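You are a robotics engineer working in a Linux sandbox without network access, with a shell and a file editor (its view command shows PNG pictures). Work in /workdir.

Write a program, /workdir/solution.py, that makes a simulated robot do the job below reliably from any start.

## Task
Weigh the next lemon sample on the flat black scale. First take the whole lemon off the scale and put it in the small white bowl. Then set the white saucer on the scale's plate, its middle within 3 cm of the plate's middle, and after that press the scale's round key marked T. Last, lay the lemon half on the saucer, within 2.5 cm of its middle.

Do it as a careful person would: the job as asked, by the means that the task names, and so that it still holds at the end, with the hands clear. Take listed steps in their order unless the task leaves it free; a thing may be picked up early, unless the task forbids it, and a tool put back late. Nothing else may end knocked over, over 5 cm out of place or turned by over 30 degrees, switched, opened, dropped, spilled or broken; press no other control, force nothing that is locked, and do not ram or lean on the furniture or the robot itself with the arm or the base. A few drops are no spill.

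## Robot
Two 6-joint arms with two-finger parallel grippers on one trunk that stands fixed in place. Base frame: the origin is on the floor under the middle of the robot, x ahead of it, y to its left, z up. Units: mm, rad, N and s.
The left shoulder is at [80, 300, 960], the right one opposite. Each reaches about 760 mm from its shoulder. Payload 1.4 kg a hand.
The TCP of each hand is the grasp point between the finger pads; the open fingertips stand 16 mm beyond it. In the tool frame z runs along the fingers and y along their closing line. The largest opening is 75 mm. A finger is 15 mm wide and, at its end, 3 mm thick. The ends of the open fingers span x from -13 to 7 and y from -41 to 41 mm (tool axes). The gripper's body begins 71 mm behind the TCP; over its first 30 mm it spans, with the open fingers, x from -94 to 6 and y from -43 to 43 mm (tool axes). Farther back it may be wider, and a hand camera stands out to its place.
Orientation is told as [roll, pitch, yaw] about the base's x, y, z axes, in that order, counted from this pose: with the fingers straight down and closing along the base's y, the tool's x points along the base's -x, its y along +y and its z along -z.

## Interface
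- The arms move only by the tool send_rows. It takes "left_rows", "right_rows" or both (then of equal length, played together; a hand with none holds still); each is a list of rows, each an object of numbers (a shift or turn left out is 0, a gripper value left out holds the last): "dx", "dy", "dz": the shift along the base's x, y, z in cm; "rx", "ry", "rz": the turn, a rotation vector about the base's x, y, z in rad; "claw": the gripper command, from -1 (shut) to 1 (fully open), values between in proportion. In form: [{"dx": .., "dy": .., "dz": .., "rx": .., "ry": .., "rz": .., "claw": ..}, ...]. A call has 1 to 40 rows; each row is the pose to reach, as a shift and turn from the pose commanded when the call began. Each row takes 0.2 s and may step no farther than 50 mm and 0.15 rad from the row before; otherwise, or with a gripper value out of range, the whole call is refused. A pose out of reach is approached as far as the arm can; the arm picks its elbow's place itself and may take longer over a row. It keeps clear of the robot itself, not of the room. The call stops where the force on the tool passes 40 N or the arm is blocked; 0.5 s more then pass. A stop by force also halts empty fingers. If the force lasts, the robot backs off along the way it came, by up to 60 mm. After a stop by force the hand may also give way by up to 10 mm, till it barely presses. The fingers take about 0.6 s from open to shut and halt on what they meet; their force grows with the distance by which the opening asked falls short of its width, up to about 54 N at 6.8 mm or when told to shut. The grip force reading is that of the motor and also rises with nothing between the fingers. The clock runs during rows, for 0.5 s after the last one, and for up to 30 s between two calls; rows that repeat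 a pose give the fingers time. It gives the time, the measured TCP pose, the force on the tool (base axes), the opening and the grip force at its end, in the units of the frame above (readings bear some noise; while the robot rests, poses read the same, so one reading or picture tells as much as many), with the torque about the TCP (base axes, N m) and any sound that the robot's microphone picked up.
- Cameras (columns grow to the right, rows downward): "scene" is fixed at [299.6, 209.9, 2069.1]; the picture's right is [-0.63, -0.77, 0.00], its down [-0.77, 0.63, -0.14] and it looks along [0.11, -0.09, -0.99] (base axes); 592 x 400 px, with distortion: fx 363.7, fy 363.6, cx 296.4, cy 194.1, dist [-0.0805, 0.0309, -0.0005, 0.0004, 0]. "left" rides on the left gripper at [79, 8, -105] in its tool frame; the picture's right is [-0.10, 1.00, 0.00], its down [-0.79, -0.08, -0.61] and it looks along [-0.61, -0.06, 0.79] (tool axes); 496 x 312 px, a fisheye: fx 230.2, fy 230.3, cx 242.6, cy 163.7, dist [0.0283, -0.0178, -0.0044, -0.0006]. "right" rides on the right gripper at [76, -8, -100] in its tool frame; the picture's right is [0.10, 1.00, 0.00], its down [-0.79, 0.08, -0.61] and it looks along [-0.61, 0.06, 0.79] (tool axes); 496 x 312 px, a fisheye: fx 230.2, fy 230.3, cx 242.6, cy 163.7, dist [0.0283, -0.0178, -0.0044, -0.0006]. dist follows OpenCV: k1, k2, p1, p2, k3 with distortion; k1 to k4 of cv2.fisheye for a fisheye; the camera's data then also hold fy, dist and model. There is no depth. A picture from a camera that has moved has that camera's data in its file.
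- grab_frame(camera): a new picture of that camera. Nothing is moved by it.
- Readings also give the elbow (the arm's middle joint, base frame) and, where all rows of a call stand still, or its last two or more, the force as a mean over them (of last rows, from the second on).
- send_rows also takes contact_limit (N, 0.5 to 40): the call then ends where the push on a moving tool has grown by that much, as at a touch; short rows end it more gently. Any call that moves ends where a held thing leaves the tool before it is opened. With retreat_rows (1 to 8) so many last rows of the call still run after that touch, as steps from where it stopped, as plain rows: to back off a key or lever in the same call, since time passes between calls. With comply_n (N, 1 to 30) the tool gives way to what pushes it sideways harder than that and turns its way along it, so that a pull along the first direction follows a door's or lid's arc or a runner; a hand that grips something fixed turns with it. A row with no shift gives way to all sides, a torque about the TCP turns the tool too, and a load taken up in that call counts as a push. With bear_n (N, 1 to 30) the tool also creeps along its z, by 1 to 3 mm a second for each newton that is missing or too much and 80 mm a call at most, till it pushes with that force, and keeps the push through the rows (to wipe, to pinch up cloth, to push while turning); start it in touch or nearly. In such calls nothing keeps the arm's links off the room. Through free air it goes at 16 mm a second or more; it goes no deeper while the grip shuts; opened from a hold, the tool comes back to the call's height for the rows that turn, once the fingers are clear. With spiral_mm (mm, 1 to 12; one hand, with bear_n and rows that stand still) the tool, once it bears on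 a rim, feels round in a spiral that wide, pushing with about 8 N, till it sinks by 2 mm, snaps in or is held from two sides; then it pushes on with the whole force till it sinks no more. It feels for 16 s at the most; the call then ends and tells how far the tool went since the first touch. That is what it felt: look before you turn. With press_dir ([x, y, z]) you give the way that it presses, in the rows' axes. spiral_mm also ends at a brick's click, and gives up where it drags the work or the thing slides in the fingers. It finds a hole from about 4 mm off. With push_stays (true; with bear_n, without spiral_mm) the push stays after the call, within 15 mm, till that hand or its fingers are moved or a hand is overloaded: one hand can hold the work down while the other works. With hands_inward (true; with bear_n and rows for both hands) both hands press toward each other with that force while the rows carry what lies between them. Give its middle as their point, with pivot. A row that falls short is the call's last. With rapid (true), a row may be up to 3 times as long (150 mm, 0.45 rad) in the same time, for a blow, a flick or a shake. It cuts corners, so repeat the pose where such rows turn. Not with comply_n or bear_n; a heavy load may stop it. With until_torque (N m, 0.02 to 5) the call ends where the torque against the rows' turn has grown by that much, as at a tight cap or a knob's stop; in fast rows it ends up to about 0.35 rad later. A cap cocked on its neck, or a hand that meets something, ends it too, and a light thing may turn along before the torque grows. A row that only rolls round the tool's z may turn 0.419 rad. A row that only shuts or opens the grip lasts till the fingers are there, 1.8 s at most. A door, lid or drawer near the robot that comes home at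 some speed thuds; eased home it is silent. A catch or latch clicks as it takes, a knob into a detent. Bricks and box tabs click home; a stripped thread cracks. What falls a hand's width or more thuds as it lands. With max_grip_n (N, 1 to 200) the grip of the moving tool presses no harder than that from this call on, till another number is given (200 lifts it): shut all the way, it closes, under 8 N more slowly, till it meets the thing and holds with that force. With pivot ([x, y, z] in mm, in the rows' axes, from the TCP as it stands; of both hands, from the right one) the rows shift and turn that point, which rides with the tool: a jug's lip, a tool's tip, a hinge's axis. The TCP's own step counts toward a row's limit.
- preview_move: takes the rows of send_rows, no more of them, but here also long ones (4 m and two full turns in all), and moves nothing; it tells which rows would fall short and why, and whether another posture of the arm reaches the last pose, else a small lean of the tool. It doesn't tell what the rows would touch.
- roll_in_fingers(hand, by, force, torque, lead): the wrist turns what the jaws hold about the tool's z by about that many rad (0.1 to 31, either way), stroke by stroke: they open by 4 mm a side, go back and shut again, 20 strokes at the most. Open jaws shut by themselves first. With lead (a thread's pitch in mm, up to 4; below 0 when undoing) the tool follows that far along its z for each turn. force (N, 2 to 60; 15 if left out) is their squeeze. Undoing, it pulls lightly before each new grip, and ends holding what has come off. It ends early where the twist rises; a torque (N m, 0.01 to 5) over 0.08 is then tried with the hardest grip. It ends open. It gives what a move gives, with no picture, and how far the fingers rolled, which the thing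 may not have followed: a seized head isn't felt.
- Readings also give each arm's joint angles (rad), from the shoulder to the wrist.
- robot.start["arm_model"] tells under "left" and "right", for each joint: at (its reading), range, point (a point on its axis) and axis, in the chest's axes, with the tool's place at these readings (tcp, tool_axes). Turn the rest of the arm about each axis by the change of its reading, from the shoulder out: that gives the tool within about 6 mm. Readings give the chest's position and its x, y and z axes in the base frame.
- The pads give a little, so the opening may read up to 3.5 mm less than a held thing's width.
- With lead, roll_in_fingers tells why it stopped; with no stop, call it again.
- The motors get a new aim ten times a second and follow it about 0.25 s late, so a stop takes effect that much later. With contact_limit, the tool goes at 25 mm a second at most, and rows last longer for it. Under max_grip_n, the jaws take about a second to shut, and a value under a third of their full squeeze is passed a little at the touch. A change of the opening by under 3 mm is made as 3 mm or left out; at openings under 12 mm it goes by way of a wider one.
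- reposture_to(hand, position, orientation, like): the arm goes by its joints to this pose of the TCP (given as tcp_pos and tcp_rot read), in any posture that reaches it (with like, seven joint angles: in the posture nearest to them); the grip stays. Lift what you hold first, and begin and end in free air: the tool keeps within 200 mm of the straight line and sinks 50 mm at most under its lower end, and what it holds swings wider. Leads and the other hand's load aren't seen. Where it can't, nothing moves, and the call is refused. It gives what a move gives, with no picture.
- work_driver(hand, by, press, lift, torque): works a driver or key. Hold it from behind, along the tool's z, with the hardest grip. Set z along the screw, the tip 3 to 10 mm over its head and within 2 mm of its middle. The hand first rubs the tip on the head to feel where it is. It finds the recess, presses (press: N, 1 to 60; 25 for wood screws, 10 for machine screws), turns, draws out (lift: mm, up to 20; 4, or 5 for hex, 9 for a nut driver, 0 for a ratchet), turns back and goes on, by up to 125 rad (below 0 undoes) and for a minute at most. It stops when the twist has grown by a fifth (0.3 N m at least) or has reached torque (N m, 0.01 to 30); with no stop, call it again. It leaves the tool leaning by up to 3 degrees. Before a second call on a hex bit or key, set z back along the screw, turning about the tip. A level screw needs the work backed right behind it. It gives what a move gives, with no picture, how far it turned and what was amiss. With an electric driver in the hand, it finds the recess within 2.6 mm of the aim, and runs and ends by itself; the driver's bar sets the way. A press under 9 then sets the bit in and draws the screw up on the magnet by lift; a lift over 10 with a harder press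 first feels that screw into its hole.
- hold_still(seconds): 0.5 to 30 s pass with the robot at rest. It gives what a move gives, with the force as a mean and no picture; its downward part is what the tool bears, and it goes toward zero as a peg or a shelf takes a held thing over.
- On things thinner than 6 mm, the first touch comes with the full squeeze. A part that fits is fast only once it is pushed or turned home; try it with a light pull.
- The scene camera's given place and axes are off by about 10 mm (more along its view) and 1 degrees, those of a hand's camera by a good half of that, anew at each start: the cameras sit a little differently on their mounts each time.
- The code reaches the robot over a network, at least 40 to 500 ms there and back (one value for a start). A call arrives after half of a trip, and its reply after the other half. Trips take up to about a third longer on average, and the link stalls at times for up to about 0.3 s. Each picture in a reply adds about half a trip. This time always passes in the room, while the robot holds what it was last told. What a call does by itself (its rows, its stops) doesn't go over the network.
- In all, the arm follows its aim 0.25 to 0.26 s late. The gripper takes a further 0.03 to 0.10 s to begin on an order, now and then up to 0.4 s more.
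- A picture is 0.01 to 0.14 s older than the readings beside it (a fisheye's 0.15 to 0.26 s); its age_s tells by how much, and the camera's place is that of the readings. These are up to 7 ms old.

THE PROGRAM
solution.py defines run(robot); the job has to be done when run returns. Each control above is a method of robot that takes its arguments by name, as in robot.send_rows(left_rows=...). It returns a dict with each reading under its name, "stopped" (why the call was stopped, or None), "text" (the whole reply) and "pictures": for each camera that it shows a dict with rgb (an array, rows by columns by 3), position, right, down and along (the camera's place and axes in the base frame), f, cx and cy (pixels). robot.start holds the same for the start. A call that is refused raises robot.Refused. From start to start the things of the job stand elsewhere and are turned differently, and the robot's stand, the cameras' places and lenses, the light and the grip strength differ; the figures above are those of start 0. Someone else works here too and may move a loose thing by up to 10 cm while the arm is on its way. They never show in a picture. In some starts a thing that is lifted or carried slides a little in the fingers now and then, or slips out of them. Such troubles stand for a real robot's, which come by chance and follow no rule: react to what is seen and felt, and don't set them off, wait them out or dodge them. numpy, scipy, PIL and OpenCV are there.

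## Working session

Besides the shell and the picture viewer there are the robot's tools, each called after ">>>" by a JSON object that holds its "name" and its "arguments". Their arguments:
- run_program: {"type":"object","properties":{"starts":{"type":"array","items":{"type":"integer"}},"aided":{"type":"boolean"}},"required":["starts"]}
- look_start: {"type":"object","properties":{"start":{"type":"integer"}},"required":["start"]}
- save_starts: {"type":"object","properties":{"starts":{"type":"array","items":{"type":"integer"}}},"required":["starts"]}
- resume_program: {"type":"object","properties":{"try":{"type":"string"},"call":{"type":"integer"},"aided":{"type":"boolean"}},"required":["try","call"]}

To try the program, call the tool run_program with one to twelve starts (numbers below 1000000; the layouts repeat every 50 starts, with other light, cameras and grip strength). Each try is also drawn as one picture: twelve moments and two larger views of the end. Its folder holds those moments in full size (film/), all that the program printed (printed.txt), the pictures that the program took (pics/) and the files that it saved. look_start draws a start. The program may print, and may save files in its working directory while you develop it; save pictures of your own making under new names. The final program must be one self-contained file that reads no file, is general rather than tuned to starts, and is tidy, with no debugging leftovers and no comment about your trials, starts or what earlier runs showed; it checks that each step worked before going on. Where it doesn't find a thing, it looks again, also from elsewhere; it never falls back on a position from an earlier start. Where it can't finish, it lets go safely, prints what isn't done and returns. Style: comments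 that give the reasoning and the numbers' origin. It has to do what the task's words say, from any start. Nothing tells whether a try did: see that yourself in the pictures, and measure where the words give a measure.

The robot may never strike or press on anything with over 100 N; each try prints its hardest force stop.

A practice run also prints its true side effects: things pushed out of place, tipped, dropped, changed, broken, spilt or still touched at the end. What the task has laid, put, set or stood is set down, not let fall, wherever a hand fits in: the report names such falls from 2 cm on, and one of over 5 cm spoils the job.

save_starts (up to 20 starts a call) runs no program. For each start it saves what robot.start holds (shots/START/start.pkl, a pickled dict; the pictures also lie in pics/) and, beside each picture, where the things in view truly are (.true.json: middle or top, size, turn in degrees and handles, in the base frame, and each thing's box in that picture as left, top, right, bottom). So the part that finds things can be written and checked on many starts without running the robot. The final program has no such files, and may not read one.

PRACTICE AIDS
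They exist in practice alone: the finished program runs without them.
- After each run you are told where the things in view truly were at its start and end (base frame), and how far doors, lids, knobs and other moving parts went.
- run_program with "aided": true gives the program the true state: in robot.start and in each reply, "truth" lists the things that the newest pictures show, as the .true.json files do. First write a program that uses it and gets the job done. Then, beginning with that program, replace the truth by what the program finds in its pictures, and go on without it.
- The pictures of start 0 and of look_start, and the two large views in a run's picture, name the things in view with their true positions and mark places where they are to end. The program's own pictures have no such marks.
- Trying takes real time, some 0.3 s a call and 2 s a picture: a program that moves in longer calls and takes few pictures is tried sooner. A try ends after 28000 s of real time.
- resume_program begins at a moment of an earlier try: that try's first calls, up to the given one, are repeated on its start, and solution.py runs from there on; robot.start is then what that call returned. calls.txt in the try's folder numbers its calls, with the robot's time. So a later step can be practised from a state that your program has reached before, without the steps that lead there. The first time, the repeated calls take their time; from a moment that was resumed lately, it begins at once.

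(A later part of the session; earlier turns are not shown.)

```bash
cd /workdir && cat src/p3_world.py
```

```text
# ---------------------------------------------------------------------------------------------
# What is known of the room and of the robot's own errors
# ---------------------------------------------------------------------------------------------
# Spreads, from the stated errors. An arm errs by steady joint offsets, mostly at the wrist, which
# leave the TCP within some mm in the usual posture; what is left is play that changes as it moves.
SCENE_ERROR = np.array([8, 8, 15, 0.7 * DEG, 0.7 * DEG, 0.8 * DEG])
JOINT_ERROR = np.array([1, 1, 1, 3, 2.5, 3]) * DEG
TCP_ERROR, HEIGHT_ERROR = 6.0, 12.0
PLAY = np.array([1.8, 1.8, 1.8, 0.45 * DEG, 0.45 * DEG, 0.45 * DEG])
MOUNT_ERROR = np.array([5, 5, 8, 0.4 * DEG, 0.4 * DEG, 0.4 * DEG])
USUAL_JOINTS = np.array([0.0, 0.3, 1.5, 1.2, 0.0, 0.0])
# Nothing farther than this from both arms' bases can be worked on.
WORK_RADIUS = 800.0
# Others move a thing by 100 mm at most; with a margin, that is where it is looked for.
MOVED_RADIUS = 150.0


def spread(sideways, height, tilt, yaw):
    return np.array([sideways, sideways, height, tilt * DEG, tilt * DEG, yaw * DEG])


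def pose_change(pose, reference):
    return np.r_[pose[0] - reference[0], turn_of(pose[1] @ reference[1].T)]


def changed(pose, change):
    return pose[0] + change[:3], turn(change[3:]) @ pose[1]


def compose(frame, pose):
    return frame[0] + frame[1] @ pose[0], frame[1] @ pose[1]


def within(frame, pose):
    return (pose[0] - frame[0]) @ frame[1], frame[1].T @ pose[1]


def camera_of(picture):
    axes = Rotation.from_matrix(np.stack([picture["right"], picture["down"], picture["along"]], 1)).as_matrix()
    return np.array(picture["position"], float), axes


class World:
    """A Kalman filter over the things' poses and the errors of the scene camera and the arms."""

    def __init__(self, start):
        sizes = {"scene": 6, **{hand: 9 for hand in HANDS}, **{hand + " play": 6 for hand in HANDS},
                 **{name: 6 for name in SHAPES}}
        ends = np.cumsum(list(sizes.values()))
        self.slot = {key: np.arange(end - size, end) for (key, size), end in zip(sizes.items(), ends)}
        self.state = np.zeros(ends[-1])
        self.scene = camera_of(start["pictures"]["scene"])
        self.mount = {hand: within(read_pose(start, hand), camera_of(start["pictures"][hand])) for hand in HANDS}
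        self.anchor = {}  # thing -> the pose from which its state counts; in the tool frame while held
        self.holder = {}  # thing -> hand
        self.home = {}  # thing -> where it last stood on the bare counter
        self.reach = dict.fromkeys(HANDS, UPPER_ARM + FOREARM)
        self.joints, self.opening, self.squeeze = {}, {}, {}
        self.note(start)
        self.last_view = dict(self.joints)

        root = np.zeros((ends[-1], ends[-1] + 1))  # the last column: the robot's height, common to all
        root[np.ix_(self.slot["scene"], self.slot["scene"])] = np.diag(SCENE_ERROR)
        root[self.slot["scene"][:3], -1] = HEIGHT_ERROR * self.scene[1][2]
        for hand in HANDS:
            offsets, shift, play = self.slot[hand][:6], self.slot[hand][6:], self.slot[hand + " play"]
            moved = forward(hand, USUAL_JOINTS + np.diag(JOINT_ERROR))[0] - forward(hand, USUAL_JOINTS)[0]
            root[offsets, offsets], root[shift, shift], root[play, play] = JOINT_ERROR, TCP_ERROR, PLAY
            root[np.ix_(shift, offsets)] = -moved.T
            root[shift[2], -1] = HEIGHT_ERROR
        self.covariance = root @ root.T

    def note(self, reading):
        for hand in HANDS:
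            self.joints[hand] = inverse(hand, *read_pose(reading, hand))
            self.opening[hand], self.squeeze[hand] = reading[hand + "_finger_gap"], reading[hand + "_grasp_force"]

    # -- poses

    def tool(self, hand, joints=None):
        """The tool's true pose at the joints as the motors read them."""
        error, play = self.state[self.slot[hand]], self.state[self.slot[hand + " play"]]
        position, axes = forward(hand, (self.joints[hand] if joints is None else joints) + error[:6])
        return position + error[6:] + play[:3], turn(play[3:]) @ axes

    def joints_for(self, hand, position, axes):
        """The joint readings at which the tool truly has this pose."""
        error, play = self.state[self.slot[hand]], self.state[self.slot[hand + " play"]]
        return inverse(hand, position - error[6:] - play[:3], turn(-play[3:]) @ axes) - error[:6]

    def reach_left(self, hand, position, axes):
        """How much farther the arm could stretch: neither the true arm nor the one that is read may come straight."""
        shift = self.state[self.slot[hand][6:]] + self.state[self.slot[hand + " play"][:3]]
        lengths = np.linalg.norm([stretch(hand, position, axes), stretch(hand, position - shift, axes)], axis=-1)
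        return self.reach[hand] - lengths.max(0)

    def camera(self, camera):
        if camera in HANDS:
            return compose(self.tool(camera), self.mount[camera])
        error = self.state[self.slot["scene"]]
        return compose(self.scene, (error[:3], turn(error[3:])))

    def own_pose(self, name):
        return changed(self.anchor[name], self.state[self.slot[name]])

    def pose(self, name):
        own = self.own_pose(name)
        return compose(self.tool(self.holder[name]), own) if name in self.holder else own

    def place(self, name, local=(0.0, 0.0, 0.0)):
        position, axes = self.pose(name)
        return position + axes @ local

    def local(self, name, points):
        position, axes = self.pose(name)
        return (points - position) @ axes

    def standing(self):
        return [name for name in self.anchor if name not in self.holder]

    def held_by(self, hand):
        return next((name for name, holder in self.holder.items() if holder == hand), None)

    def dish_under(self, name, point):
        """The dish in which a piece of fruit at this point lies, or over which it is held; else None."""
        dishes = [dish for dish in ("bowl", "saucer") if name in ("lemon", "half") and dish in self.standing()]
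        return next((dish for dish in dishes if np.linalg.norm(level(point - self.place(dish))) < SHAPES[dish].hollow), None)

    def floor_under(self, name, point):
        """The height of what would carry that thing at this point, and how sure that height is."""
        dish = self.dish_under(name, point)
        if dish:
            return self.place(dish)[2] + SHAPES[dish].floor, 4.0
        if name == "scale":
            return COUNTER + SCALE.height, 0.3
        if "scale" not in self.anchor:
            return COUNTER + SCALE.height / 2, SCALE.height / 2
        beside = SCALE.beside(self.local("scale", point))
        astride = -20 < beside < SHAPES[name].radius - 5 if name == "saucer" else abs(beside) < 12
        return COUNTER + SCALE.height * (beside < 0), 10.0 if astride else 0.5

    def resting(self, name, point, axes, sideways=0.0, yaw=0.0):
        """The pose into which a thing settles from this one, and its spread."""
        rest = nearest_rest(name, axes)
        heading = axes[:, 2 if rest.tilt else 0]
        floor, doubt = self.floor_under(name, point)
        depth = 0 if name == "scale" else depth_below_origin(name, np.cos(rest.tilt * DEG))
        pose = level(point) + (floor + depth) * UP, lying(rest, np.arctan2(heading[1], heading[0]))
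        # Where the floor is unsure it is curved or stepped, and the thing may lean.
        return pose, spread(sideways, doubt, min(rest.sway * max(doubt / 1.3, 1), 12), yaw)

    # -- the filter

    def reset(self, name, pose, sigmas, holder=None):
        slot = self.slot[name]
        self.holder.pop(name, None)
        if holder:
            self.holder[name] = holder
        self.anchor[name], self.state[slot] = pose, 0
        self.covariance[slot], self.covariance[:, slot] = 0, 0
        self.loosen(name, sigmas)

    def loosen(self, key, sigmas):
        self.covariance[self.slot[key], self.slot[key]] += np.square(sigmas)

    def take(self, name, hand, grip):
        """The closing fingers have drawn the thing to their middle, and turned it a little."""
        position, axes = grip
        if name == "saucer":  # its wall now lies along the fingers
            wall = turn(20 * DEG * unit(np.cross(axes[:, 2], [0, 0, 1]))) @ axes[:, 2]
            twist = turn(np.cross(wall, [0, np.sign(wall[1]), 0]))
            position, axes = twist @ position, twist @ axes
        else:
            position = position - [0, position[1] + (HALF_GRIP * axes[1, 2] if name == "half" else 0), 0]
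        self.reset(name, (position, axes), np.r_[[3] * 3, [4 * DEG] * 3], hand)

    def set_down(self, name, doubt):
        """The thing has left the fingers and rests within about doubt of where it was."""
        self.reset(name, *self.resting(name, *self.pose(name), doubt, 8))

    def try_pose(self, view, name, pose, sigmas, least_support=0.0):
        """Put a thing at this pose if the view bears it out."""
        before = self.state.copy(), self.covariance.copy(), dict(self.anchor)
        self.reset(name, pose, sigmas, self.holder.get(name))
        if self.sight(view, name, least_support) == "seen":
            return True
        self.state, self.covariance, self.anchor = before
        return False

    def expected(self, camera, name):
        """A thing's pose in a camera's frame, its rates by the state, and its covariance."""
        pose = within(self.camera(camera), self.pose(name))
        rates, state = np.zeros((6, len(self.state))), self.state
        for part in {camera, name, self.holder.get(name, name)}:
            for index in np.r_[self.slot[part], self.slot.get(part + " play", [])].astype(int):
                self.state = state.copy()
                self.state[index] += 1e-4
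                rates[:, index] = pose_change(within(self.camera(camera), self.pose(name)), pose) / 1e-4
        self.state = state
        return pose, rates, rates @ self.covariance @ rates.T + np.diag(spread(0.3, 0.3, 0.1, 0.1) ** 2)

    def new_view(self, camera, picture):
        """Wrap a picture and mask the robot in it."""
        view = View(camera, picture)
        eye, axes = self.camera(camera)
        for hand in HANDS:
            position, tool = self.tool(hand)
            balls = gripper_balls(self.opening[hand])
            corners = balls[:, None, :3] + balls[:, None, 3:] * np.vstack([np.eye(3), -np.eye(3)])
            fingers = len(FINGER_BALLS)
            parts = [corners[:7], corners[6:fingers], corners[fingers:fingers + 7], corners[fingers + 6:2 * fingers],
                     corners[np.r_[fingers - 3:fingers, 2 * fingers - 3:len(balls) - 3]]]
            parts = [position + part.reshape(-1, 3) @ tool.T for part in parts]
            if hand != camera:
                chain = arm_chain(hand, self.joints[hand])[0][:4, None] + grid(*[[-38, 38]] * 3)
                parts += [np.vstack(chain[i:i + 2]) for i in range(3)]
            for part in parts:
                view.blank(view.mask, (part - eye) @ axes, 3)
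            # The play is drawn anew as the arm moves: it is mostly forgotten after 150 mm.
            step = pose_change(forward(hand, self.joints[hand]), forward(hand, self.last_view[hand]))
            kept = np.exp(-(np.linalg.norm(step[:3]) + 100 * np.linalg.norm(step[3:])) / 150)
            slot = self.slot[hand + " play"]
            self.state[slot] *= kept
            self.covariance[slot] *= kept
            self.covariance[:, slot] *= kept
            self.loosen(hand + " play", PLAY * np.sqrt(1.01 - kept**2))
            self.last_view[hand] = self.joints[hand]
        return view

    def mask_for(self, view, name, pose):
        """The view's mask, less the things that are in front of a thing at this pose."""
        mask, camera = view.mask.copy(), self.camera(view.camera)
        distance = np.linalg.norm(pose[0] + pose[1] @ SHAPES[name].points.mean(0))
        dish = self.dish_under(name, compose(camera, pose)[0])
        for other in set(self.anchor) - {name, "scale"}:
            position, axes = within(camera, self.pose(other))
            points = position + SHAPES[other].points[::3] @ axes.T
            if other == dish:  # the fruit shows through its mouth and over it, but not through its near wall
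                wall, mouth = np.ones_like(mask), np.ones_like(mask)
                view.blank(wall, points, 2)
                if position @ axes[:, 2] < -SHAPES[dish].mouth[0, 2]:  # the camera is above the rim
                    view.blank(mouth, position + SHAPES[dish].mouth @ axes.T, 1)
                mask *= np.maximum(wall, 1 - mouth)
            elif np.linalg.norm(points.mean(0)) < distance or self.dish_under(other, self.place(other)) == name:
                view.blank(mask, points, 2)
        return mask

    def sight(self, view, name, least_support=0.0):
        """Update from a thing's outline near its expected place.

        Gives "seen", "hidden", "unclear" (its colour is there, but it is shaded or shifted) or "missing".
        """
        shape = SHAPES[name]
        pose, rates, covariance = self.expected(view.camera, name)
        if unit(pose[0])[2] < 0.4:
            return "hidden"
        mask, outline = self.mask_for(view, name, pose), hull_outline(shape.lit)
        in_view = sample(mask, view.project(outline(*pose)[0])[None]).mean()
        if in_view < 0.2:
            return "hidden"
        fit = fit_outline(view, mask, shape.colour, outline, pose, covariance)
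        prior = np.linalg.inv(covariance)
        far_off = fit.change @ prior @ fit.change > 30  # chi-square of 6, 1 in 25000
        if far_off or not convincing(fit, max(least_support, shape.least_support)):
            if in_view < 0.55:
                return "hidden"
            return "unclear" if self.filled(view, mask, name, pose) > 0.5 else "missing"
        gain, target = self.covariance @ rates.T @ prior, changed(pose, fit.change)
        for _ in range(3):  # repeated, as the errors are large enough to be nonlinear
            self.state += gain @ pose_change(target, within(self.camera(view.camera), self.pose(name)))
        self.covariance -= gain @ (covariance - np.linalg.inv(prior + fit.information)) @ gain.T
        self.covariance = (self.covariance + self.covariance.T) / 2
        self.note_homes()
        return "seen"

    def track(self, view, name):
        """Like sight, for a thing that may have been nudged or have slid in the fingers."""
        before = self.covariance.copy()
        # The wider the search, the likelier a chance fit; so more of the outline has to bear it out.
        for moved, least_support in ((1.3, 0.0), (5, 0.8), (10, 0.85)):
            self.loosen(name, moved * (spread(1, 1, 1.2, 1.2) if name in self.holder else spread(1, 0, 0, 0.4)))
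            result = self.sight(view, name, least_support)
            if result == "seen":
                break
            self.covariance = before.copy()
        return result

    def track_held(self, view, name):
        """Fruit that has slid far also swings about the line between the pads, its far side downward."""
        if self.track(view, name) in ("seen", "hidden") or name == "saucer":
            return
        (position, axes), tool = self.own_pose(name), self.tool(self.holder[name])[1]
        down = -tool[2]
        pivot = np.array([0, np.sign(down[0]), 0])
        for angle in (30, 60, 90, 120):
            swung = position + 10 * down, turn(angle * DEG * pivot) @ axes
            if self.try_pose(view, name, swung, np.r_[9, 3, 9, np.array([8, 10, 8]) * DEG], 0.85):
                return

    def note_homes(self):
        if "scale" in self.anchor:
            places = {name: self.place(name) for name in self.standing()}
            self.home.update({name: at for name, at in places.items() if SCALE.beside(self.local("scale", at)) > 0})

    def calibrate_mount(self, hand, picture):
        """Place a hand's camera by its own fingers; this needs something bright behind them."""
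        view = View(hand, picture)
        tips = within(self.mount[hand], (FINGERTIP, np.eye(3)))
        fit = fit_outline(view, view.mask, "dark", finger_outline(self.opening[hand]), tips, np.diag(MOUNT_ERROR**2))
        if fit.support < 0.8:
            return False
        position, axes = changed(tips, fit.change)
        self.mount[hand] = FINGERTIP - position @ axes, axes.T
        return True

    # -- finding a thing whose place is not known

    def guesses(self, view, name, rest, area):
        """Rough poses in the camera's frame, wherever the thing's colour shows; best first, with covariances."""
        shape, camera = SHAPES[name], self.camera(view.camera)
        spots = grid(np.arange(-100, 900, 6.0), np.arange(-1100, 1100, 6.0), [COUNTER + 20])
        keep = np.min([np.linalg.norm(spots - ARM_BASE[hand], axis=1) for hand in HANDS], 0) < WORK_RADIUS
        if area:
            keep &= np.linalg.norm(level(spots - area[0]), axis=1) < area[1]
        spots = spots[keep]
        pixels = view.project((spots - camera[0]) @ camera[1])[:, None]
        spots = spots[(view.has_colour(shape.colour, pixels) & (sample(view.mask, pixels) > 0.5))[:, 0]]
        # The display and the lemon look the same after half a turn, and an upright thing after any.
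        cell, period, step = (24, 180, 12) if name == "scale" else (36, {0: 2, 90: 180}.get(rest.tilt, 360), 30)
        into, outline, found = np.kron(np.eye(2), camera[1].T), hull_outline(shape.lit), []
        for spot in np.unique(np.round(spots / cell), axis=0) * cell:
            for yaw in np.arange(0, period, step) * DEG:
                pose, sigmas = self.resting(name, spot, lying(rest, yaw), cell / 3.5, min(period, step) / 2)
                # A few mm more for the camera's own error, which shows in the thing's size.
                covariance = into @ np.diag(sigmas**2 + spread(0, 6, 0.7, 0) ** 2) @ into.T
                position, axes = within(camera, pose)
                shift, score = coarse_shift(view, view.mask, shape.colour, outline, (position, axes), covariance)
                found.append((score, (position + shift, axes), covariance))
        return [guess[1:] for guess in sorted(found, key=lambda guess: -guess[0])]

    def search(self, view, name, area=None):
        """Look for a thing all over the counter, or within area = (point, radius); first as it usually lies."""
        return any(self.search_lying(view, name, rest, area) for rest in SHAPES[name].rests)

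    def search_lying(self, view, name, rest, area):
        shape, fits = SHAPES[name], []
        for pose, covariance in self.guesses(view, name, rest, area)[:14]:
            mask = self.mask_for(view, name, pose)
            fit = fit_outline(view, mask, shape.colour, hull_outline(shape.lit), pose, covariance)
            pose = changed(pose, fit.change)
            if convincing(fit, max(0.75, shape.least_support)) and self.plausible(view, name, pose):
                fits.append((fit.support * np.sqrt(fit.seen), pose))
        if not fits:
            return False
        position, axes = compose(self.camera(view.camera), max(fits, key=lambda fit: fit[0])[1])
        if name == "scale":
            contrast = self.key_contrast(view, (position, axes))
            if abs(contrast) < 30:  # grey levels; a T in plain view gives 40 to 200
                return False
            axes = turn(np.pi * UP * (contrast < 0)) @ axes
        return self.try_pose(view, name, *self.resting(name, position, axes, 15, 15 if rest.tilt else 6))

    def find(self, view, name):
        """See a thing where it was, else near there; the lemon may also have rolled anywhere."""
        if name not in self.anchor:
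            under_lemon = name == "scale" and "lemon" in self.anchor
            return self.search(view, name, (self.place("lemon"), 200) if under_lemon else None)
        result = self.track(view, name)
        if result == "missing" or result == "unclear" and name != "scale":  # an unclear display is in glare
            near = self.place(name), MOVED_RADIUS
            return self.search(view, name, near) or name == "lemon" and self.search(view, name)
        return result == "seen"

    def plausible(self, view, name, pose):
        """The outline is filled with the thing's colour and is not that of a thing known already."""
        middle = compose(self.camera(view.camera), pose)[0]
        twins = [other for other in self.standing() if other != name and SHAPES[other].colour == SHAPES[name].colour
                 and np.linalg.norm(level(self.place(other) - middle)) < 40]
        return not twins and self.filled(view, self.mask_for(view, name, pose), name, pose) > 0.55

    def filled(self, view, mask, name, pose):
        """The share of a band inside the outline that has the thing's colour; a third may be in deep shade."""
        points = hull_outline(SHAPES[name].lit)(*pose)[0]
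        band = view.project(points.mean(0) + 0.7 * (points - points.mean(0)))[None]
        shown = sample(mask, band) > 0.5
        lit = shown & (sample(view.channel["dark"], band) < 180)
        return view.has_colour(SHAPES[name].colour, band)[shown].sum() / max(lit.sum(), shown.sum() * 2 / 3, 1)

    # -- reading the scale's face

    def scale_patch(self, view, pose, xs, ys):
        """Brightness and visibility on a grid of the scale's face."""
        position, axes = within(self.camera(view.camera), pose)
        pixels = view.project(position + grid(xs, ys, [0.0]) @ axes.T).reshape(len(xs), len(ys), 2)
        return sample(view.channel["white"], pixels), sample(self.mask_for(view, "scale", (position, axes)), pixels)

    def key_contrast(self, view, pose):
        """Above zero if the white T is right of the display, as it must be, rather than left of it."""
        steps = np.arange(-10, 10.1, 2)
        right, left = (self.scale_patch(view, pose, steps, steps + y)[0] for y in (SCALE.key[1], -SCALE.key[1]))
        return (right.max() - np.median(right)) - (left.max() - np.median(left))

    def text_width(self, view):
        """How wide the writing on the display is, or None if the display is not in plain view."""
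        across = np.arange(-26, 26.1, 1)
        brightness, shown = self.scale_patch(view, self.pose("scale"), np.arange(-8, 8.1, 1), across)
        ink = (brightness < 0.6 * np.percentile(brightness, 80)).sum(0) >= 2
        return np.ptp(across[ink]) if shown.min() > 0.5 and ink.any() else None
```

```bash
cd /workdir && cat src/p4_planner.py; cat dev/debug.py
```

```text
# ---------------------------------------------------------------------------------------------
# Planning. Every wish is a squared cost, scaled so that 1 is a mild drawback.
# ---------------------------------------------------------------------------------------------
# Hand orientations to try: azimuth off the line from the arm's base, tilt from straight down, roll.
ANGLES = grid(np.arange(-90, 91, 7.5), np.arange(0, 76, 3.0), np.arange(-172.5, 181, 7.5)) * DEG
ORIENTATIONS = leaning(*ANGLES.T)
NUDGES = grid(*[np.array([-5, -2.5, -1, 0, 1, 2.5, 5]) * DEG] * 3)
TOO_COSTLY = 25.0
LEAST_SPARE = 4.0  # mm of reach that are never used: they leave the elbow bent by 0.25 rad
# Balls round the idle gripper, in its tool frame, with the 20 mm that the robot keeps from itself.
KEEP_OFF = np.array([(-10, 0, -10, 65), (-44, 0, -65, 88), (-44, 0, -150, 65), (75, 0, -118, 55)], float)
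RELAY_COST = 7.0  # what it is worth to save setting a thing down for the other hand

# opening: of the fingers on the way in; points: where in the tool frame the thing's grip point may lie,
# each with its cost; width: the range of the opening that a proper hold reads; force: of the grip;
# release: the opening that frees it; lift: enough to clear the rim or edge that it has to pass;
# shifts: (toward the arm, up, cost) by which its goal may be missed.
Handling = namedtuple("Handling", "opening points width force release lift shifts")
HANDLING = {
    # The lemon is nearly as long as the bowl is wide, so it is let go with its tips at the rim's height.
    "lemon": Handling(OPEN, [((-2, 0, 0), 0), ((-2, 0, 5), 0.4), ((-2, 0, 9), 1.2)], (44, 70), 25, 66, 50,
                      [(0, 5, 0), (3, 12, 1.5)]),
    # The half is widest at its cut face, so on that face only the fingers' ends can hold it.
    "half": Handling(OPEN, [((1, 0, 10), 0.3), ((-2, 0, 2), 0)], (40, 62), 20, 68, 28, [(0, 0, 0), (8, 0, 1.5)]),
    # The saucer is wider than the hand opens and is pinched by its rim, which takes the full force.
    "saucer": Handling(25.0, [((-2, 0, 15.5), 0)], (0.4, 14), 200, 18, 22, [(0, 0, 0), (10, 0, 1.5)]),
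}

Stance = namedtuple("Stance", "cost position axes")
NO_STANCE = Stance(np.inf, None, None)
# Where a thing is to go: a point in the frame of its carrier, and the hand that takes it on from there.
Goal = namedtuple("Goal", "carrier point taker", defaults=[None])


def cheapest(options):
    return min(options, key=lambda option: option[0])


def apart(axes, other):
    """About the square of the angle between orientations."""
    return 3 - np.sum(axes * other, (-2, -1))


class Planner:
    """Chooses true poses of the tool, and ways between them, from what the world holds."""

    def __init__(self, world):
        self.world = world
        self.shunned = []  # tool axes with which something went wrong

    def scenery(self):
        return {name: self.world.pose(name) for name in self.world.standing()}

    def homes(self):
        """Where the things last stood on the bare counter, in the scale's frame, which is square to the counter."""
        return {name: self.world.local("scale", place) for name, place in self.world.home.items()}

    # -- costs

    def strain(self, hand, position, axes):
        """Near a straight elbow or a joint's end no room is left to correct; beyond, the cost is infinite."""
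        joints, spare = self.world.joints_for(hand, position, axes), self.world.reach_left(hand, position, axes)
        margin = np.minimum(joints - JOINT_LOW, JOINT_HIGH - joints)
        bend = np.sqrt(8 * excess(spare, 0) / (UPPER_ARM + FOREARM))
        cost = (excess(0.6, bend) / 0.2) ** 2 + np.sum((excess(0.2, margin) / 0.1) ** 2, -1)
        cost += (joints[..., 4] / 1.5) ** 2 + (excess(np.abs(joints[..., 0]), 0.7) / 0.35) ** 2  # plain postures first
        return np.where((spare > LEAST_SPARE) & (margin.min(-1) > 0.04), cost, np.inf)

    def known_room(self, points):
        """How far points are inside the space known to be free of other gear.

        That is all before the scale's front edge, and the lanes from the robot up to the job's things.
        """
        if "scale" not in self.world.anchor:
            return np.inf
        x, y, _ = np.moveaxis(self.world.local("scale", points), -1, 0)
        front, back = SCALE.middle[0] + SCALE.half_size[0] * np.array([-1, 1])
        room = np.maximum(front - x, np.minimum(back - x, 170 - np.abs(y)))
        for name, home in self.homes().items():
            across = np.minimum(y - min(home[1] - 100, -170), max(home[1] + 100, 170) - y)
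            room = np.maximum(room, np.minimum(home[0] + max(SHAPES[name].radius, 60) - x, across))
        return room + 12

    def crowding(self, hand, position, axes, opening, scenery, load=None, berth=0.0):
        """The cost of coming near the counter, the things, the other hand or unknown space."""
        balls = gripper_balls(opening)
        wanted = 3 + 0.08 * (FINGERTIP[2] - balls[:, 2])  # errors of tilt grow away from the tips
        if load is not None:
            balls, wanted = np.vstack([balls, load]), np.r_[wanted, np.full(len(load), 3.0)]
        _, elbow, wrist, root, _ = arm_chain(hand, self.world.joints_for(hand, position, axes))[0]
        arm = np.stack([root] + [wrist + (elbow - wrist) * part for part in (0, 0.25, 0.5, 0.75, 1)], 1)
        points = np.concatenate([position[:, None] + apply(axes[:, None], balls[:, :3]), arm], 1)
        radii, wanted = np.r_[balls[:, 3], [35] * 6], np.r_[wanted, [20] * 6]
        room = np.minimum(points[..., 2] - COUNTER, self.known_room(points))
        other = self.world.tool(HANDS[hand == HANDS[0]])
        for ball in KEEP_OFF:
            room = np.minimum(room, np.linalg.norm(points - other[0] - other[1] @ ball[:3], axis=-1) - ball[3])
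        for name, (origin, own) in scenery.items():
            near = np.linalg.norm(points - origin, axis=-1) < (260 if name == "scale" else 150)
            room[near] = np.minimum(room[near], SHAPES[name].distance((points[near] - origin) @ own))
        room -= radii
        return np.sum((excess(wanted + berth, room) / (4 + berth / 2)) ** 2 + excess(0.3 * wanted, room) ** 2, 1)

    # -- poses

    def orientations(self, hand, point, near):
        """All orientations, or those close to one chosen before; each with a cost."""
        if near is None:
            axes, cost = turn(azimuth_from(hand, point) * UP) @ ORIENTATIONS, np.zeros(len(ORIENTATIONS))
            for shunned in self.shunned:
                cost += 3 * np.exp(-apart(axes, shunned) / (20 * DEG) ** 2)
            return axes, cost
        return turn(NUDGES) @ near, np.sum((NUDGES / (4 * DEG)) ** 2, 1)

    def ranked(self, hand, position, axes, cost, opening, scenery, slack=0.0):
        """The stances within slack of the best, best first. Clearance is slow to reckon, so it comes last."""
        keep = cost < TOO_COSTLY
        position, axes = position[keep], axes[keep]
        cost = cost[keep] + self.strain(hand, position, axes)
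        balls = gripper_balls(opening)
        cost[(position[:, 2:] + axes[:, 2] @ balls[:, :3].T - balls[:, 3]).min(1) < COUNTER - 3] = np.inf
        order, total, bound = np.argsort(cost), np.full(len(cost), np.inf), TOO_COSTLY
        for first in range(0, len(order), 300):
            batch = order[first:first + 300]
            if cost[batch[0]] >= bound:
                break
            total[batch] = cost[batch] + self.crowding(hand, position[batch], axes[batch], opening, scenery)
            bound = min(bound, total.min() + slack)
        return [Stance(total[i], position[i], axes[i]) for i in np.argsort(total)[:np.sum(total <= bound)]]

    def picks(self, hand, name, scenery, near=None, slack=0.0):
        """Stances from which the fingers can close on a thing, best first."""
        origin, own = scenery[name]
        axes, cost = self.orientations(hand, origin, near)
        axis = own[:, 2]
        across, closing, fingers = np.moveaxis(slope(axis @ axes), -1, 0)  # of the tool's axes, against its girth
        if name == "saucer":  # one finger under the rim, nearly along the wall, which falls inward at 20 degrees
            inward = axes[:, :, 2] - np.outer(axes[:, :, 2] @ axis, axis)
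            target = origin - 57.5 * unit(inward) + 16.5 * axis
            cost += (across / (2 * DEG)) ** 2 + ((fingers - 22 * DEG) / (4 * DEG)) ** 2
        else:  # across its girth, and about level
            target, slack_angle = (origin, 18 * DEG) if name == "lemon" else (origin + HALF_GRIP * axis, 5 * DEG)
            cost += (closing / slack_angle) ** 2 + (slope(axes[:, 2, 1]) / (25 * DEG)) ** 2
        handling = HANDLING[name]
        found = [stance for point, extra in handling.points
                 for stance in self.ranked(hand, target - axes @ point, axes, cost + extra, handling.opening, scenery, slack)]
        return sorted(found, key=lambda stance: stance.cost)

    def put(self, hand, name, grip, goal, near=None):
        """The best stance to let go of a thing whose pose in the tool frame is grip."""
        point, handling = self.world.place(goal.carrier, goal.point), HANDLING[name]
        axes, cost = self.orientations(hand, point, near)
        axis = axes @ grip[1][:, 2]
        rest = nearest_rest(name, self.world.pose(name)[1])
        askew = ((tilt_of(axis) / DEG - rest.tilt) / rest.askew) ** 2
        cost += askew if near is None else np.minimum(askew, TOO_COSTLY / 2)  # once there, it is set down as it hangs
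        if goal.taker:  # pointing at that arm, fruit on its side is easiest to take
            cost += (slope(axis @ np.cross(UP, unit(level(point - ARM_BASE[goal.taker])))) / (25 * DEG)) ** 2
        if name in self.world.holder:  # the less it is swung about, the surer it stays in the fingers
            cost += 0.3 * apart(axes, self.world.tool(hand)[1])
        axes, axis, cost = (values[cost < TOO_COSTLY] for values in (axes, axis, cost))
        position = point + depth_below_origin(name, axis[:, 2])[:, None] * UP - axes @ grip[0]
        scenery = {other: pose for other, pose in self.scenery().items() if other != name}
        inward = unit(level(ARM_BASE[hand] - point))
        shifts = [(0, 0, 0)] if goal.taker else handling.shifts
        return cheapest([NO_STANCE] + [stance for toward, up, extra in shifts for stance in self.ranked(
            hand, position + toward * inward + up * UP, axes, cost + extra, handling.release, scenery)])

    def transfer(self, hand, name, goal, scenery):
        """The pick that, together with the put that it allows, costs least; and that cost."""
        best, tried = (np.inf, NO_STANCE), []
        if max(np.linalg.norm(point - ARM_BASE[hand]) for point in
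               (scenery[name][0], self.world.place(goal.carrier, goal.point))) > WORK_RADIUS + SHAPES[name].radius:
            return best
        for pick in self.picks(hand, name, scenery, slack=6.0):
            if pick.cost + 0.5 > best[0] or len(tried) >= 40:
                break
            # Picks that hold the thing alike allow the same puts.
            grip = within((pick.position, pick.axes), scenery[name])
            likeness = np.r_[grip[0] / 4, grip[1][:, 2] / (7 * DEG)]
            if all(np.linalg.norm(likeness - other) > 1 for other in tried):
                tried.append(likeness)
                best = cheapest([best, (pick.cost + self.put(hand, name, grip, goal).cost, pick)])
        return best

    def spare_spot(self, name, taker):
        """A free place on the counter, among the job's things and as near as can be to both arms."""
        world, radius = self.world, max(SHAPES[name].radius, 42)
        footprints = [SCALE.middle + SCALE.half_size * grid([-1, 1], [-1, 1])]
        footprints += [home[:2] + SHAPES[other].points[:, :2] for other, home in self.homes().items()]
        hull = cv2.convexHull(np.vstack(footprints).astype(np.float32))
        spots = grid(np.arange(-200, 250, 10.0), np.arange(-500, 500, 10.0), [-SCALE.height])
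        inside = np.array([cv2.pointPolygonTest(hull, (x, y), True) for x, y, _ in spots])
        points = world.place("scale") + spots @ world.pose("scale")[1].T
        room = np.min([SHAPES[other].distance(world.local(other, points + 15 * UP))
                       for other in world.standing() if other != name], 0)
        reach = np.max([np.linalg.norm(points - ARM_BASE[hand], axis=1) for hand in HANDS], 0)
        cost = reach / 60 + (excess(radius - 10, inside) / 8) ** 2 + (excess(radius + 35, room) / 12) ** 2
        return Goal("scale", spots[cost.argmin()], taker)

    def route(self, name, goal):
        """The hand, pick and goal of the next leg: straight there, or to a spot for the other hand."""
        scenery, legs, rest = self.scenery(), [], nearest_rest(name, self.world.pose(name)[1])
        for hand in HANDS:
            cost, pick = self.transfer(hand, name, goal, scenery)
            legs.append((cost, hand, pick, goal))
        for giver, taker in (HANDS, HANDS[::-1]):
            if cheapest(legs)[0] > RELAY_COST:
                spot = self.spare_spot(name, taker)
                point = self.world.place(spot.carrier, spot.point)
                there = self.world.resting(name, point, lying(rest, azimuth_from(taker, point)))[0]
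                cost = RELAY_COST + self.transfer(taker, name, goal, {**scenery, name: there})[0]
                if cost < cheapest(legs)[0]:
                    first, pick = self.transfer(giver, name, spot, scenery)
                    legs.append((cost + first, giver, pick, spot))
        if not np.isfinite(cheapest(legs)[0]):
            raise Setback(f"no way found to bring the {name} to its place")
        return cheapest(legs)[1:]

    def press(self, hand, near=None):
        """The stance with the shut fingers' leading corner on the key; steep, so that they do not skid."""
        key = self.world.place("scale", SCALE.key)
        axes, cost = self.orientations(hand, key, near)
        cost += (tilt_of(-axes[:, :, 2]) / (35 * DEG)) ** 2
        cost += (slope(axes[:, 2, 1]) / (5 * DEG)) ** 2 + (excess(axes[:, 2, 0], -0.2) / 0.1) ** 2
        # Judged 5 mm above the key, since touching it is the aim.
        found = self.ranked(hand, key + 5 * UP - axes @ FINGERTIP, axes, cost, 0.0, self.scenery())
        return found[0]._replace(position=found[0].position - 5 * UP) if found else NO_STANCE

    def shifted(self, hand, position, axes, shift):
        """The pose shifted; where that is out of reach, also leaned outward or drawn in, or shifted less."""
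        if not np.any(shift):
            return position, axes
        outward = unit(level(position - ARM_BASE[hand]))
        lean, inward, part = grid([0, 3, 6, 10, 15], [-20, 0, 4, 10, 20, 40], [1, 0.8, 0.6, 0.4, 0]).T
        positions = position + part[:, None] * shift - inward[:, None] * outward
        leaned = turn(lean[:, None] * DEG * np.cross(outward, UP)) @ axes
        cost = (lean / 6) ** 2 + (inward / 5) ** 2 + ((1 - part) / 0.1) ** 2 + self.strain(hand, positions, leaned) / 4
        return positions[cost.argmin()], leaned[cost.argmin()]

    # -- ways

    def joints_along(self, hand, positions, axes):
        """Joint readings for true poses, drawn into reach and into the ranges by enough for the lead on friction."""
        beyond = excess(LEAST_SPARE, self.world.reach_left(hand, positions, axes))
        positions = positions - beyond[:, None] * unit(stretch(hand, positions, axes))
        return np.clip(self.world.joints_for(hand, positions, axes), JOINT_LOW + 0.02, JOINT_HIGH - 0.02)

    def line(self, hand, position, axes):
        start, part = self.world.tool(hand), np.linspace(0, 1, 9)[1:, None]
        change = pose_change((position, axes), start)
        return self.joints_along(hand, start[0] + part * change[:3], turn(part * change[3:]) @ start[1])

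    def way(self, hand, position, axes, opening):
        """Joints along a free way to a pose: the straight one, bent up or back as far as need be."""
        world, part = self.world, np.linspace(0, 1, 25)[1:, None]
        start, begin = world.tool(hand)[0], world.joints[hand]
        turning = world.tool(hand, begin + part * (world.joints_for(hand, position, axes) - begin))[1]
        straight = start + part * (position - start)
        back = -world.pose("scale")[1][:, 0] if "scale" in world.anchor else unit(level(ARM_BASE[hand] - straight))
        held, load = world.held_by(hand), None
        if held:
            (origin, own), balls = world.own_pose(held), SHAPES[held].balls
            load = np.c_[origin + balls[:, :3] @ own.T, balls[:, 3]]
        options, scenery = [], self.scenery()
        for up, away, steep in grid([0, 12, 25, 45, 75, 120], [0, 35, 80, 140], [1, 2.5]):
            bump = np.minimum(steep * np.sin(np.pi * part), 1)
            joints = self.joints_along(hand, straight + bump * (up * UP + away * back), turning)
            cost = self.crowding(hand, *world.tool(hand, joints), opening, scenery, load, berth=12.0).mean()
            # A load is kept low, so that it would not fall far.
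            cost += up / (15 if held else 60) + away / 80 + np.abs(np.diff(joints, axis=0)).max() ** 2 * 10
            options.append((cost, joints))
        return cheapest(options)[1]


# ======================= DEV ONLY =======================
import pickle as _pk, time as _tm
np.set_printoptions(precision=1, suppress=True, linewidth=220)
_N = dict(lemon='lemon', half='lemon half', bowl='sugar bowl', saucer='saucer', scale='kitchen scale tare button')
_S = dict(n=0, truth={}, log=[], trace=open('trace.txt', 'w'), t=0, views=[], snaps=[])
def _say(*a):
    print('[%5.1f]' % _S['t'], *a, file=_S['trace'], flush=True)
def _draw(W, view):
    im = view.rgb[..., ::-1].astype(np.uint8).copy()
    def dots(P, c):
        for u, v in view.project(P[unit(P)[:, 2] > 0.2]): cv2.circle(im, (int(round(u)), int(round(v))), 1, c, -1)
    cam = W.camera(view.camera)
    for n in W.anchor:
        pose = within(cam, W.pose(n))
        if unit(pose[0])[2] < 0.3: continue
        r = view.__dict__.get('res', {}).get(n)
        dots(hull_outline(SHAPES[n].points)(*pose)[0][::1 if view.camera in HANDS else 3], {'seen': (0, 0, 255), 'missing': (255, 0, 255)}.get(r, (255, 128, 0)))
        if n == 'scale': dots(pose[0] + (SCALE.key + revolved([(8.5, 0)], 8)) @ pose[1].T, (0, 255, 0))
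    return im
_tw = World.text_width
def _flush(W):
    while _S['views']:
        i, v = _S['views'].pop(0); im = _draw(W, v); cv2.putText(im, '%d %s' % (i, v.tag), (4, 14), 0, 0.5, (0, 255, 0), 1); cv2.imwrite('ann_%03d.jpg' % i, im)
        out = []; _S['snaps'].append(dict(i=i, tag=v.tag, camera=v.camera, picture=v.lens, truth=v.truth, res=dict(v.__dict__.get('res', {})), world=_pk.dumps(W.__dict__)))
        for n, r in v.__dict__.get('res', {}).items():
            e = ''
            if n in W.anchor and _N[n] in v.truth and r != 'hidden':
                loc = dict(lemon=(0, 0, 0), half=(0, 0, 0), bowl=(0, 0, 21.5), saucer=(0, 0, 10), scale=SCALE.key - 2 * UP)[n]
                e = str(W.place(n, loc) - v.truth[_N[n]]['centre'])
            out.append('%s:%s%s%s' % (n, r[0].upper() if r in ('missing', 'unclear') else r[0], v.__dict__.get('fits', {}).get(n, ''), e))
        _say('  view', i, v.camera, ' '.join(out))
        if v.tag.startswith('tare') and v.__dict__.get('res', {}).get('scale') == 'seen': _say('     width', _tw(W, v))
        for n in W.holder:
            p, A = W.own_pose(n); _say('     in hand', n, p, 'axis', A[:, 2] * 100, 'tilt %.1f' % np.degrees(np.arccos(W.pose(n)[1][2, 2])))
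def _wrap(cls, name, before=None, after=None):
    f = getattr(cls, name)
    def g(self, *a, **k):
        if before: before(self, *a, **k)
        r = f(self, *a, **k)
        if after: after(self, r, *a, **k)
        return r
    setattr(cls, name, g)
def _nv(W, v, cam, pic):
    v.tag = _S.get('tag', ''); v.truth = dict(_S['truth']); _S['views'].append((_S['n'], v)); _S['n'] += 1
_wrap(World, 'new_view', lambda W, *a: _flush(W), _nv)
_fo = fit_outline
def fit_outline(*a):
    _S['fit'] = _fo(*a); return _S['fit']
def _si(W, r, v, n, ls=0):
    v.__dict__.setdefault('res', {})[n] = r
    if _S.get('fit') is not None: v.__dict__.setdefault('fits', {})[n] = '(%.0f,%.0f)' % (100 * _S['fit'].seen, 100 * _S['fit'].support)
_wrap(World, 'sight', lambda W, v, n, ls=0: _S.update(fit=None), _si)
_wrap(World, 'search', None, lambda W, r, v, n, area=None: _say('  search', v.camera, n, r, W.place(n) if r else ''))
_wrap(World, 'calibrate_mount', None, lambda W, r, h, p: _say('  calibrate', h, r, 'support %.2f' % _S['fit'].support, _S['fit'].change[:3]))
def _desc(W, h, st):
    if st.position is None: return 'NONE'
    q, b = W.joints_for(h, st.position, st.axes), W.reach_left(h, st.position, st.axes)
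    return 'c%.1f %s tilt%.0f side%.0f roll%.0f spare%.0f' % (st.cost, st.position, np.degrees(np.arccos(-st.axes[2, 2])), np.degrees(q[4]), np.degrees(q[5]), b)
def _step(tag):
    def f(J, *a, **k):
        _flush(J.world); _S['tag'] = tag + ' ' + ' '.join(x for x in a if isinstance(x, str)); _say(_S['tag'].upper(), _desc(J.world, a[0], a[2]) if tag == 'pick' else '')
    return f
for _n in ('pick', 'put', 'tare', 'survey', 'recover', 'let_go', 'prepare', 'put_back', 'give_up'): _wrap(Job, _n, _step(_n))
def _gl(J, r, h, p, R, tol=np.inf):
    e = pose_change(J.world.tool(h), (p, R)); _say('  glide', h, p, 'err', e[:3], np.degrees(e[3:]), 'F', _S['F'][h])
_wrap(Job, 'glide', lambda J, *a, **k: _flush(J.world), _gl)
_wrap(Job, 'travel', lambda J, *a, **k: _flush(J.world), lambda J, r, h, p, R, o=None: _say('  travel', h, p, 'err', J.world.tool(h)[0] - p))
_wrap(Arms, 'set_fingers', lambda A, *a: _flush(A.world), lambda A, r, h, o, f=200: _say('  fingers', h, o, '->', A.world.opening[h], 'force', _S['G'][h]))
def _pp(P, r, h, n, grip, goal, near=None):
    if n in P.world.holder: _flush(P.world); _say('  plan put', _desc(P.world, h, r), 'relay' if goal.taker else '')
_wrap(Planner, 'put', None, _pp)
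_wrap(World, 'text_width', None, lambda W, r, v: _say('  text width', r))
_wrap(Arms, 'send', None, lambda A, r, h, aims, o=None, **k: 'contact_limit' in k and _say('  pressed F', _S['F'][h], 'tip-key', A.world.tool(h)[0] + A.world.tool(h)[1] @ FINGERTIP - A.world.place('scale', SCALE.key)))
_si0 = Setback.__init__
def _sb(self, *a): Exception.__init__(self, *a); _say('SETBACK', *a)
Setback.__init__ = _sb
class _Spy:
    def __init__(s, r): s.r = r; s.start = r.start; s.Refused = r.Refused; s.t(r.start)
    def t(s, r):
        if r.get('truth'): _S['truth'] = {o['name']: o for o in r['truth']}
    def send_rows(s, **k):
        r = s.r.send_rows(**k); _S['t'] = r['t']; _S['F'] = {h: r[h + '_ft_force'] for h in HANDS}; _S['G'] = {h: r[h + '_grasp_force'] for h in HANDS}
        extra = [l for l in r['text'].split('\n') if l and not l.startswith(('t:', 'left_', 'right_', 'chest', 'left joints', 'right joints', 'stops so far'))]
        if extra or r['stopped']: _say('  !!', r['stopped'], extra)
        _S['log'].append(('rows', k, {a: b for a, b in r.items() if a != 'truth'})); return r
    def grab_frame(s, **k):
        r = s.r.grab_frame(**k); s.t(r); _S['log'].append(('pic', k, r)); return r
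    def __getattr__(s, n): return getattr(s.r, n)
_run = run
_ji = Job.__init__
def _jinit(J, r): _ji(J, r); _S['job'] = J
Job.__init__ = _jinit
def run(robot):
    try: _run(_Spy(robot))
    finally:
        _flush(_S['job'].world); _pk.dump((dict(robot.start), _S['log']), open('log.pkl', 'wb')); _pk.dump(_S['snaps'], open('snaps.pkl', 'wb'))
```

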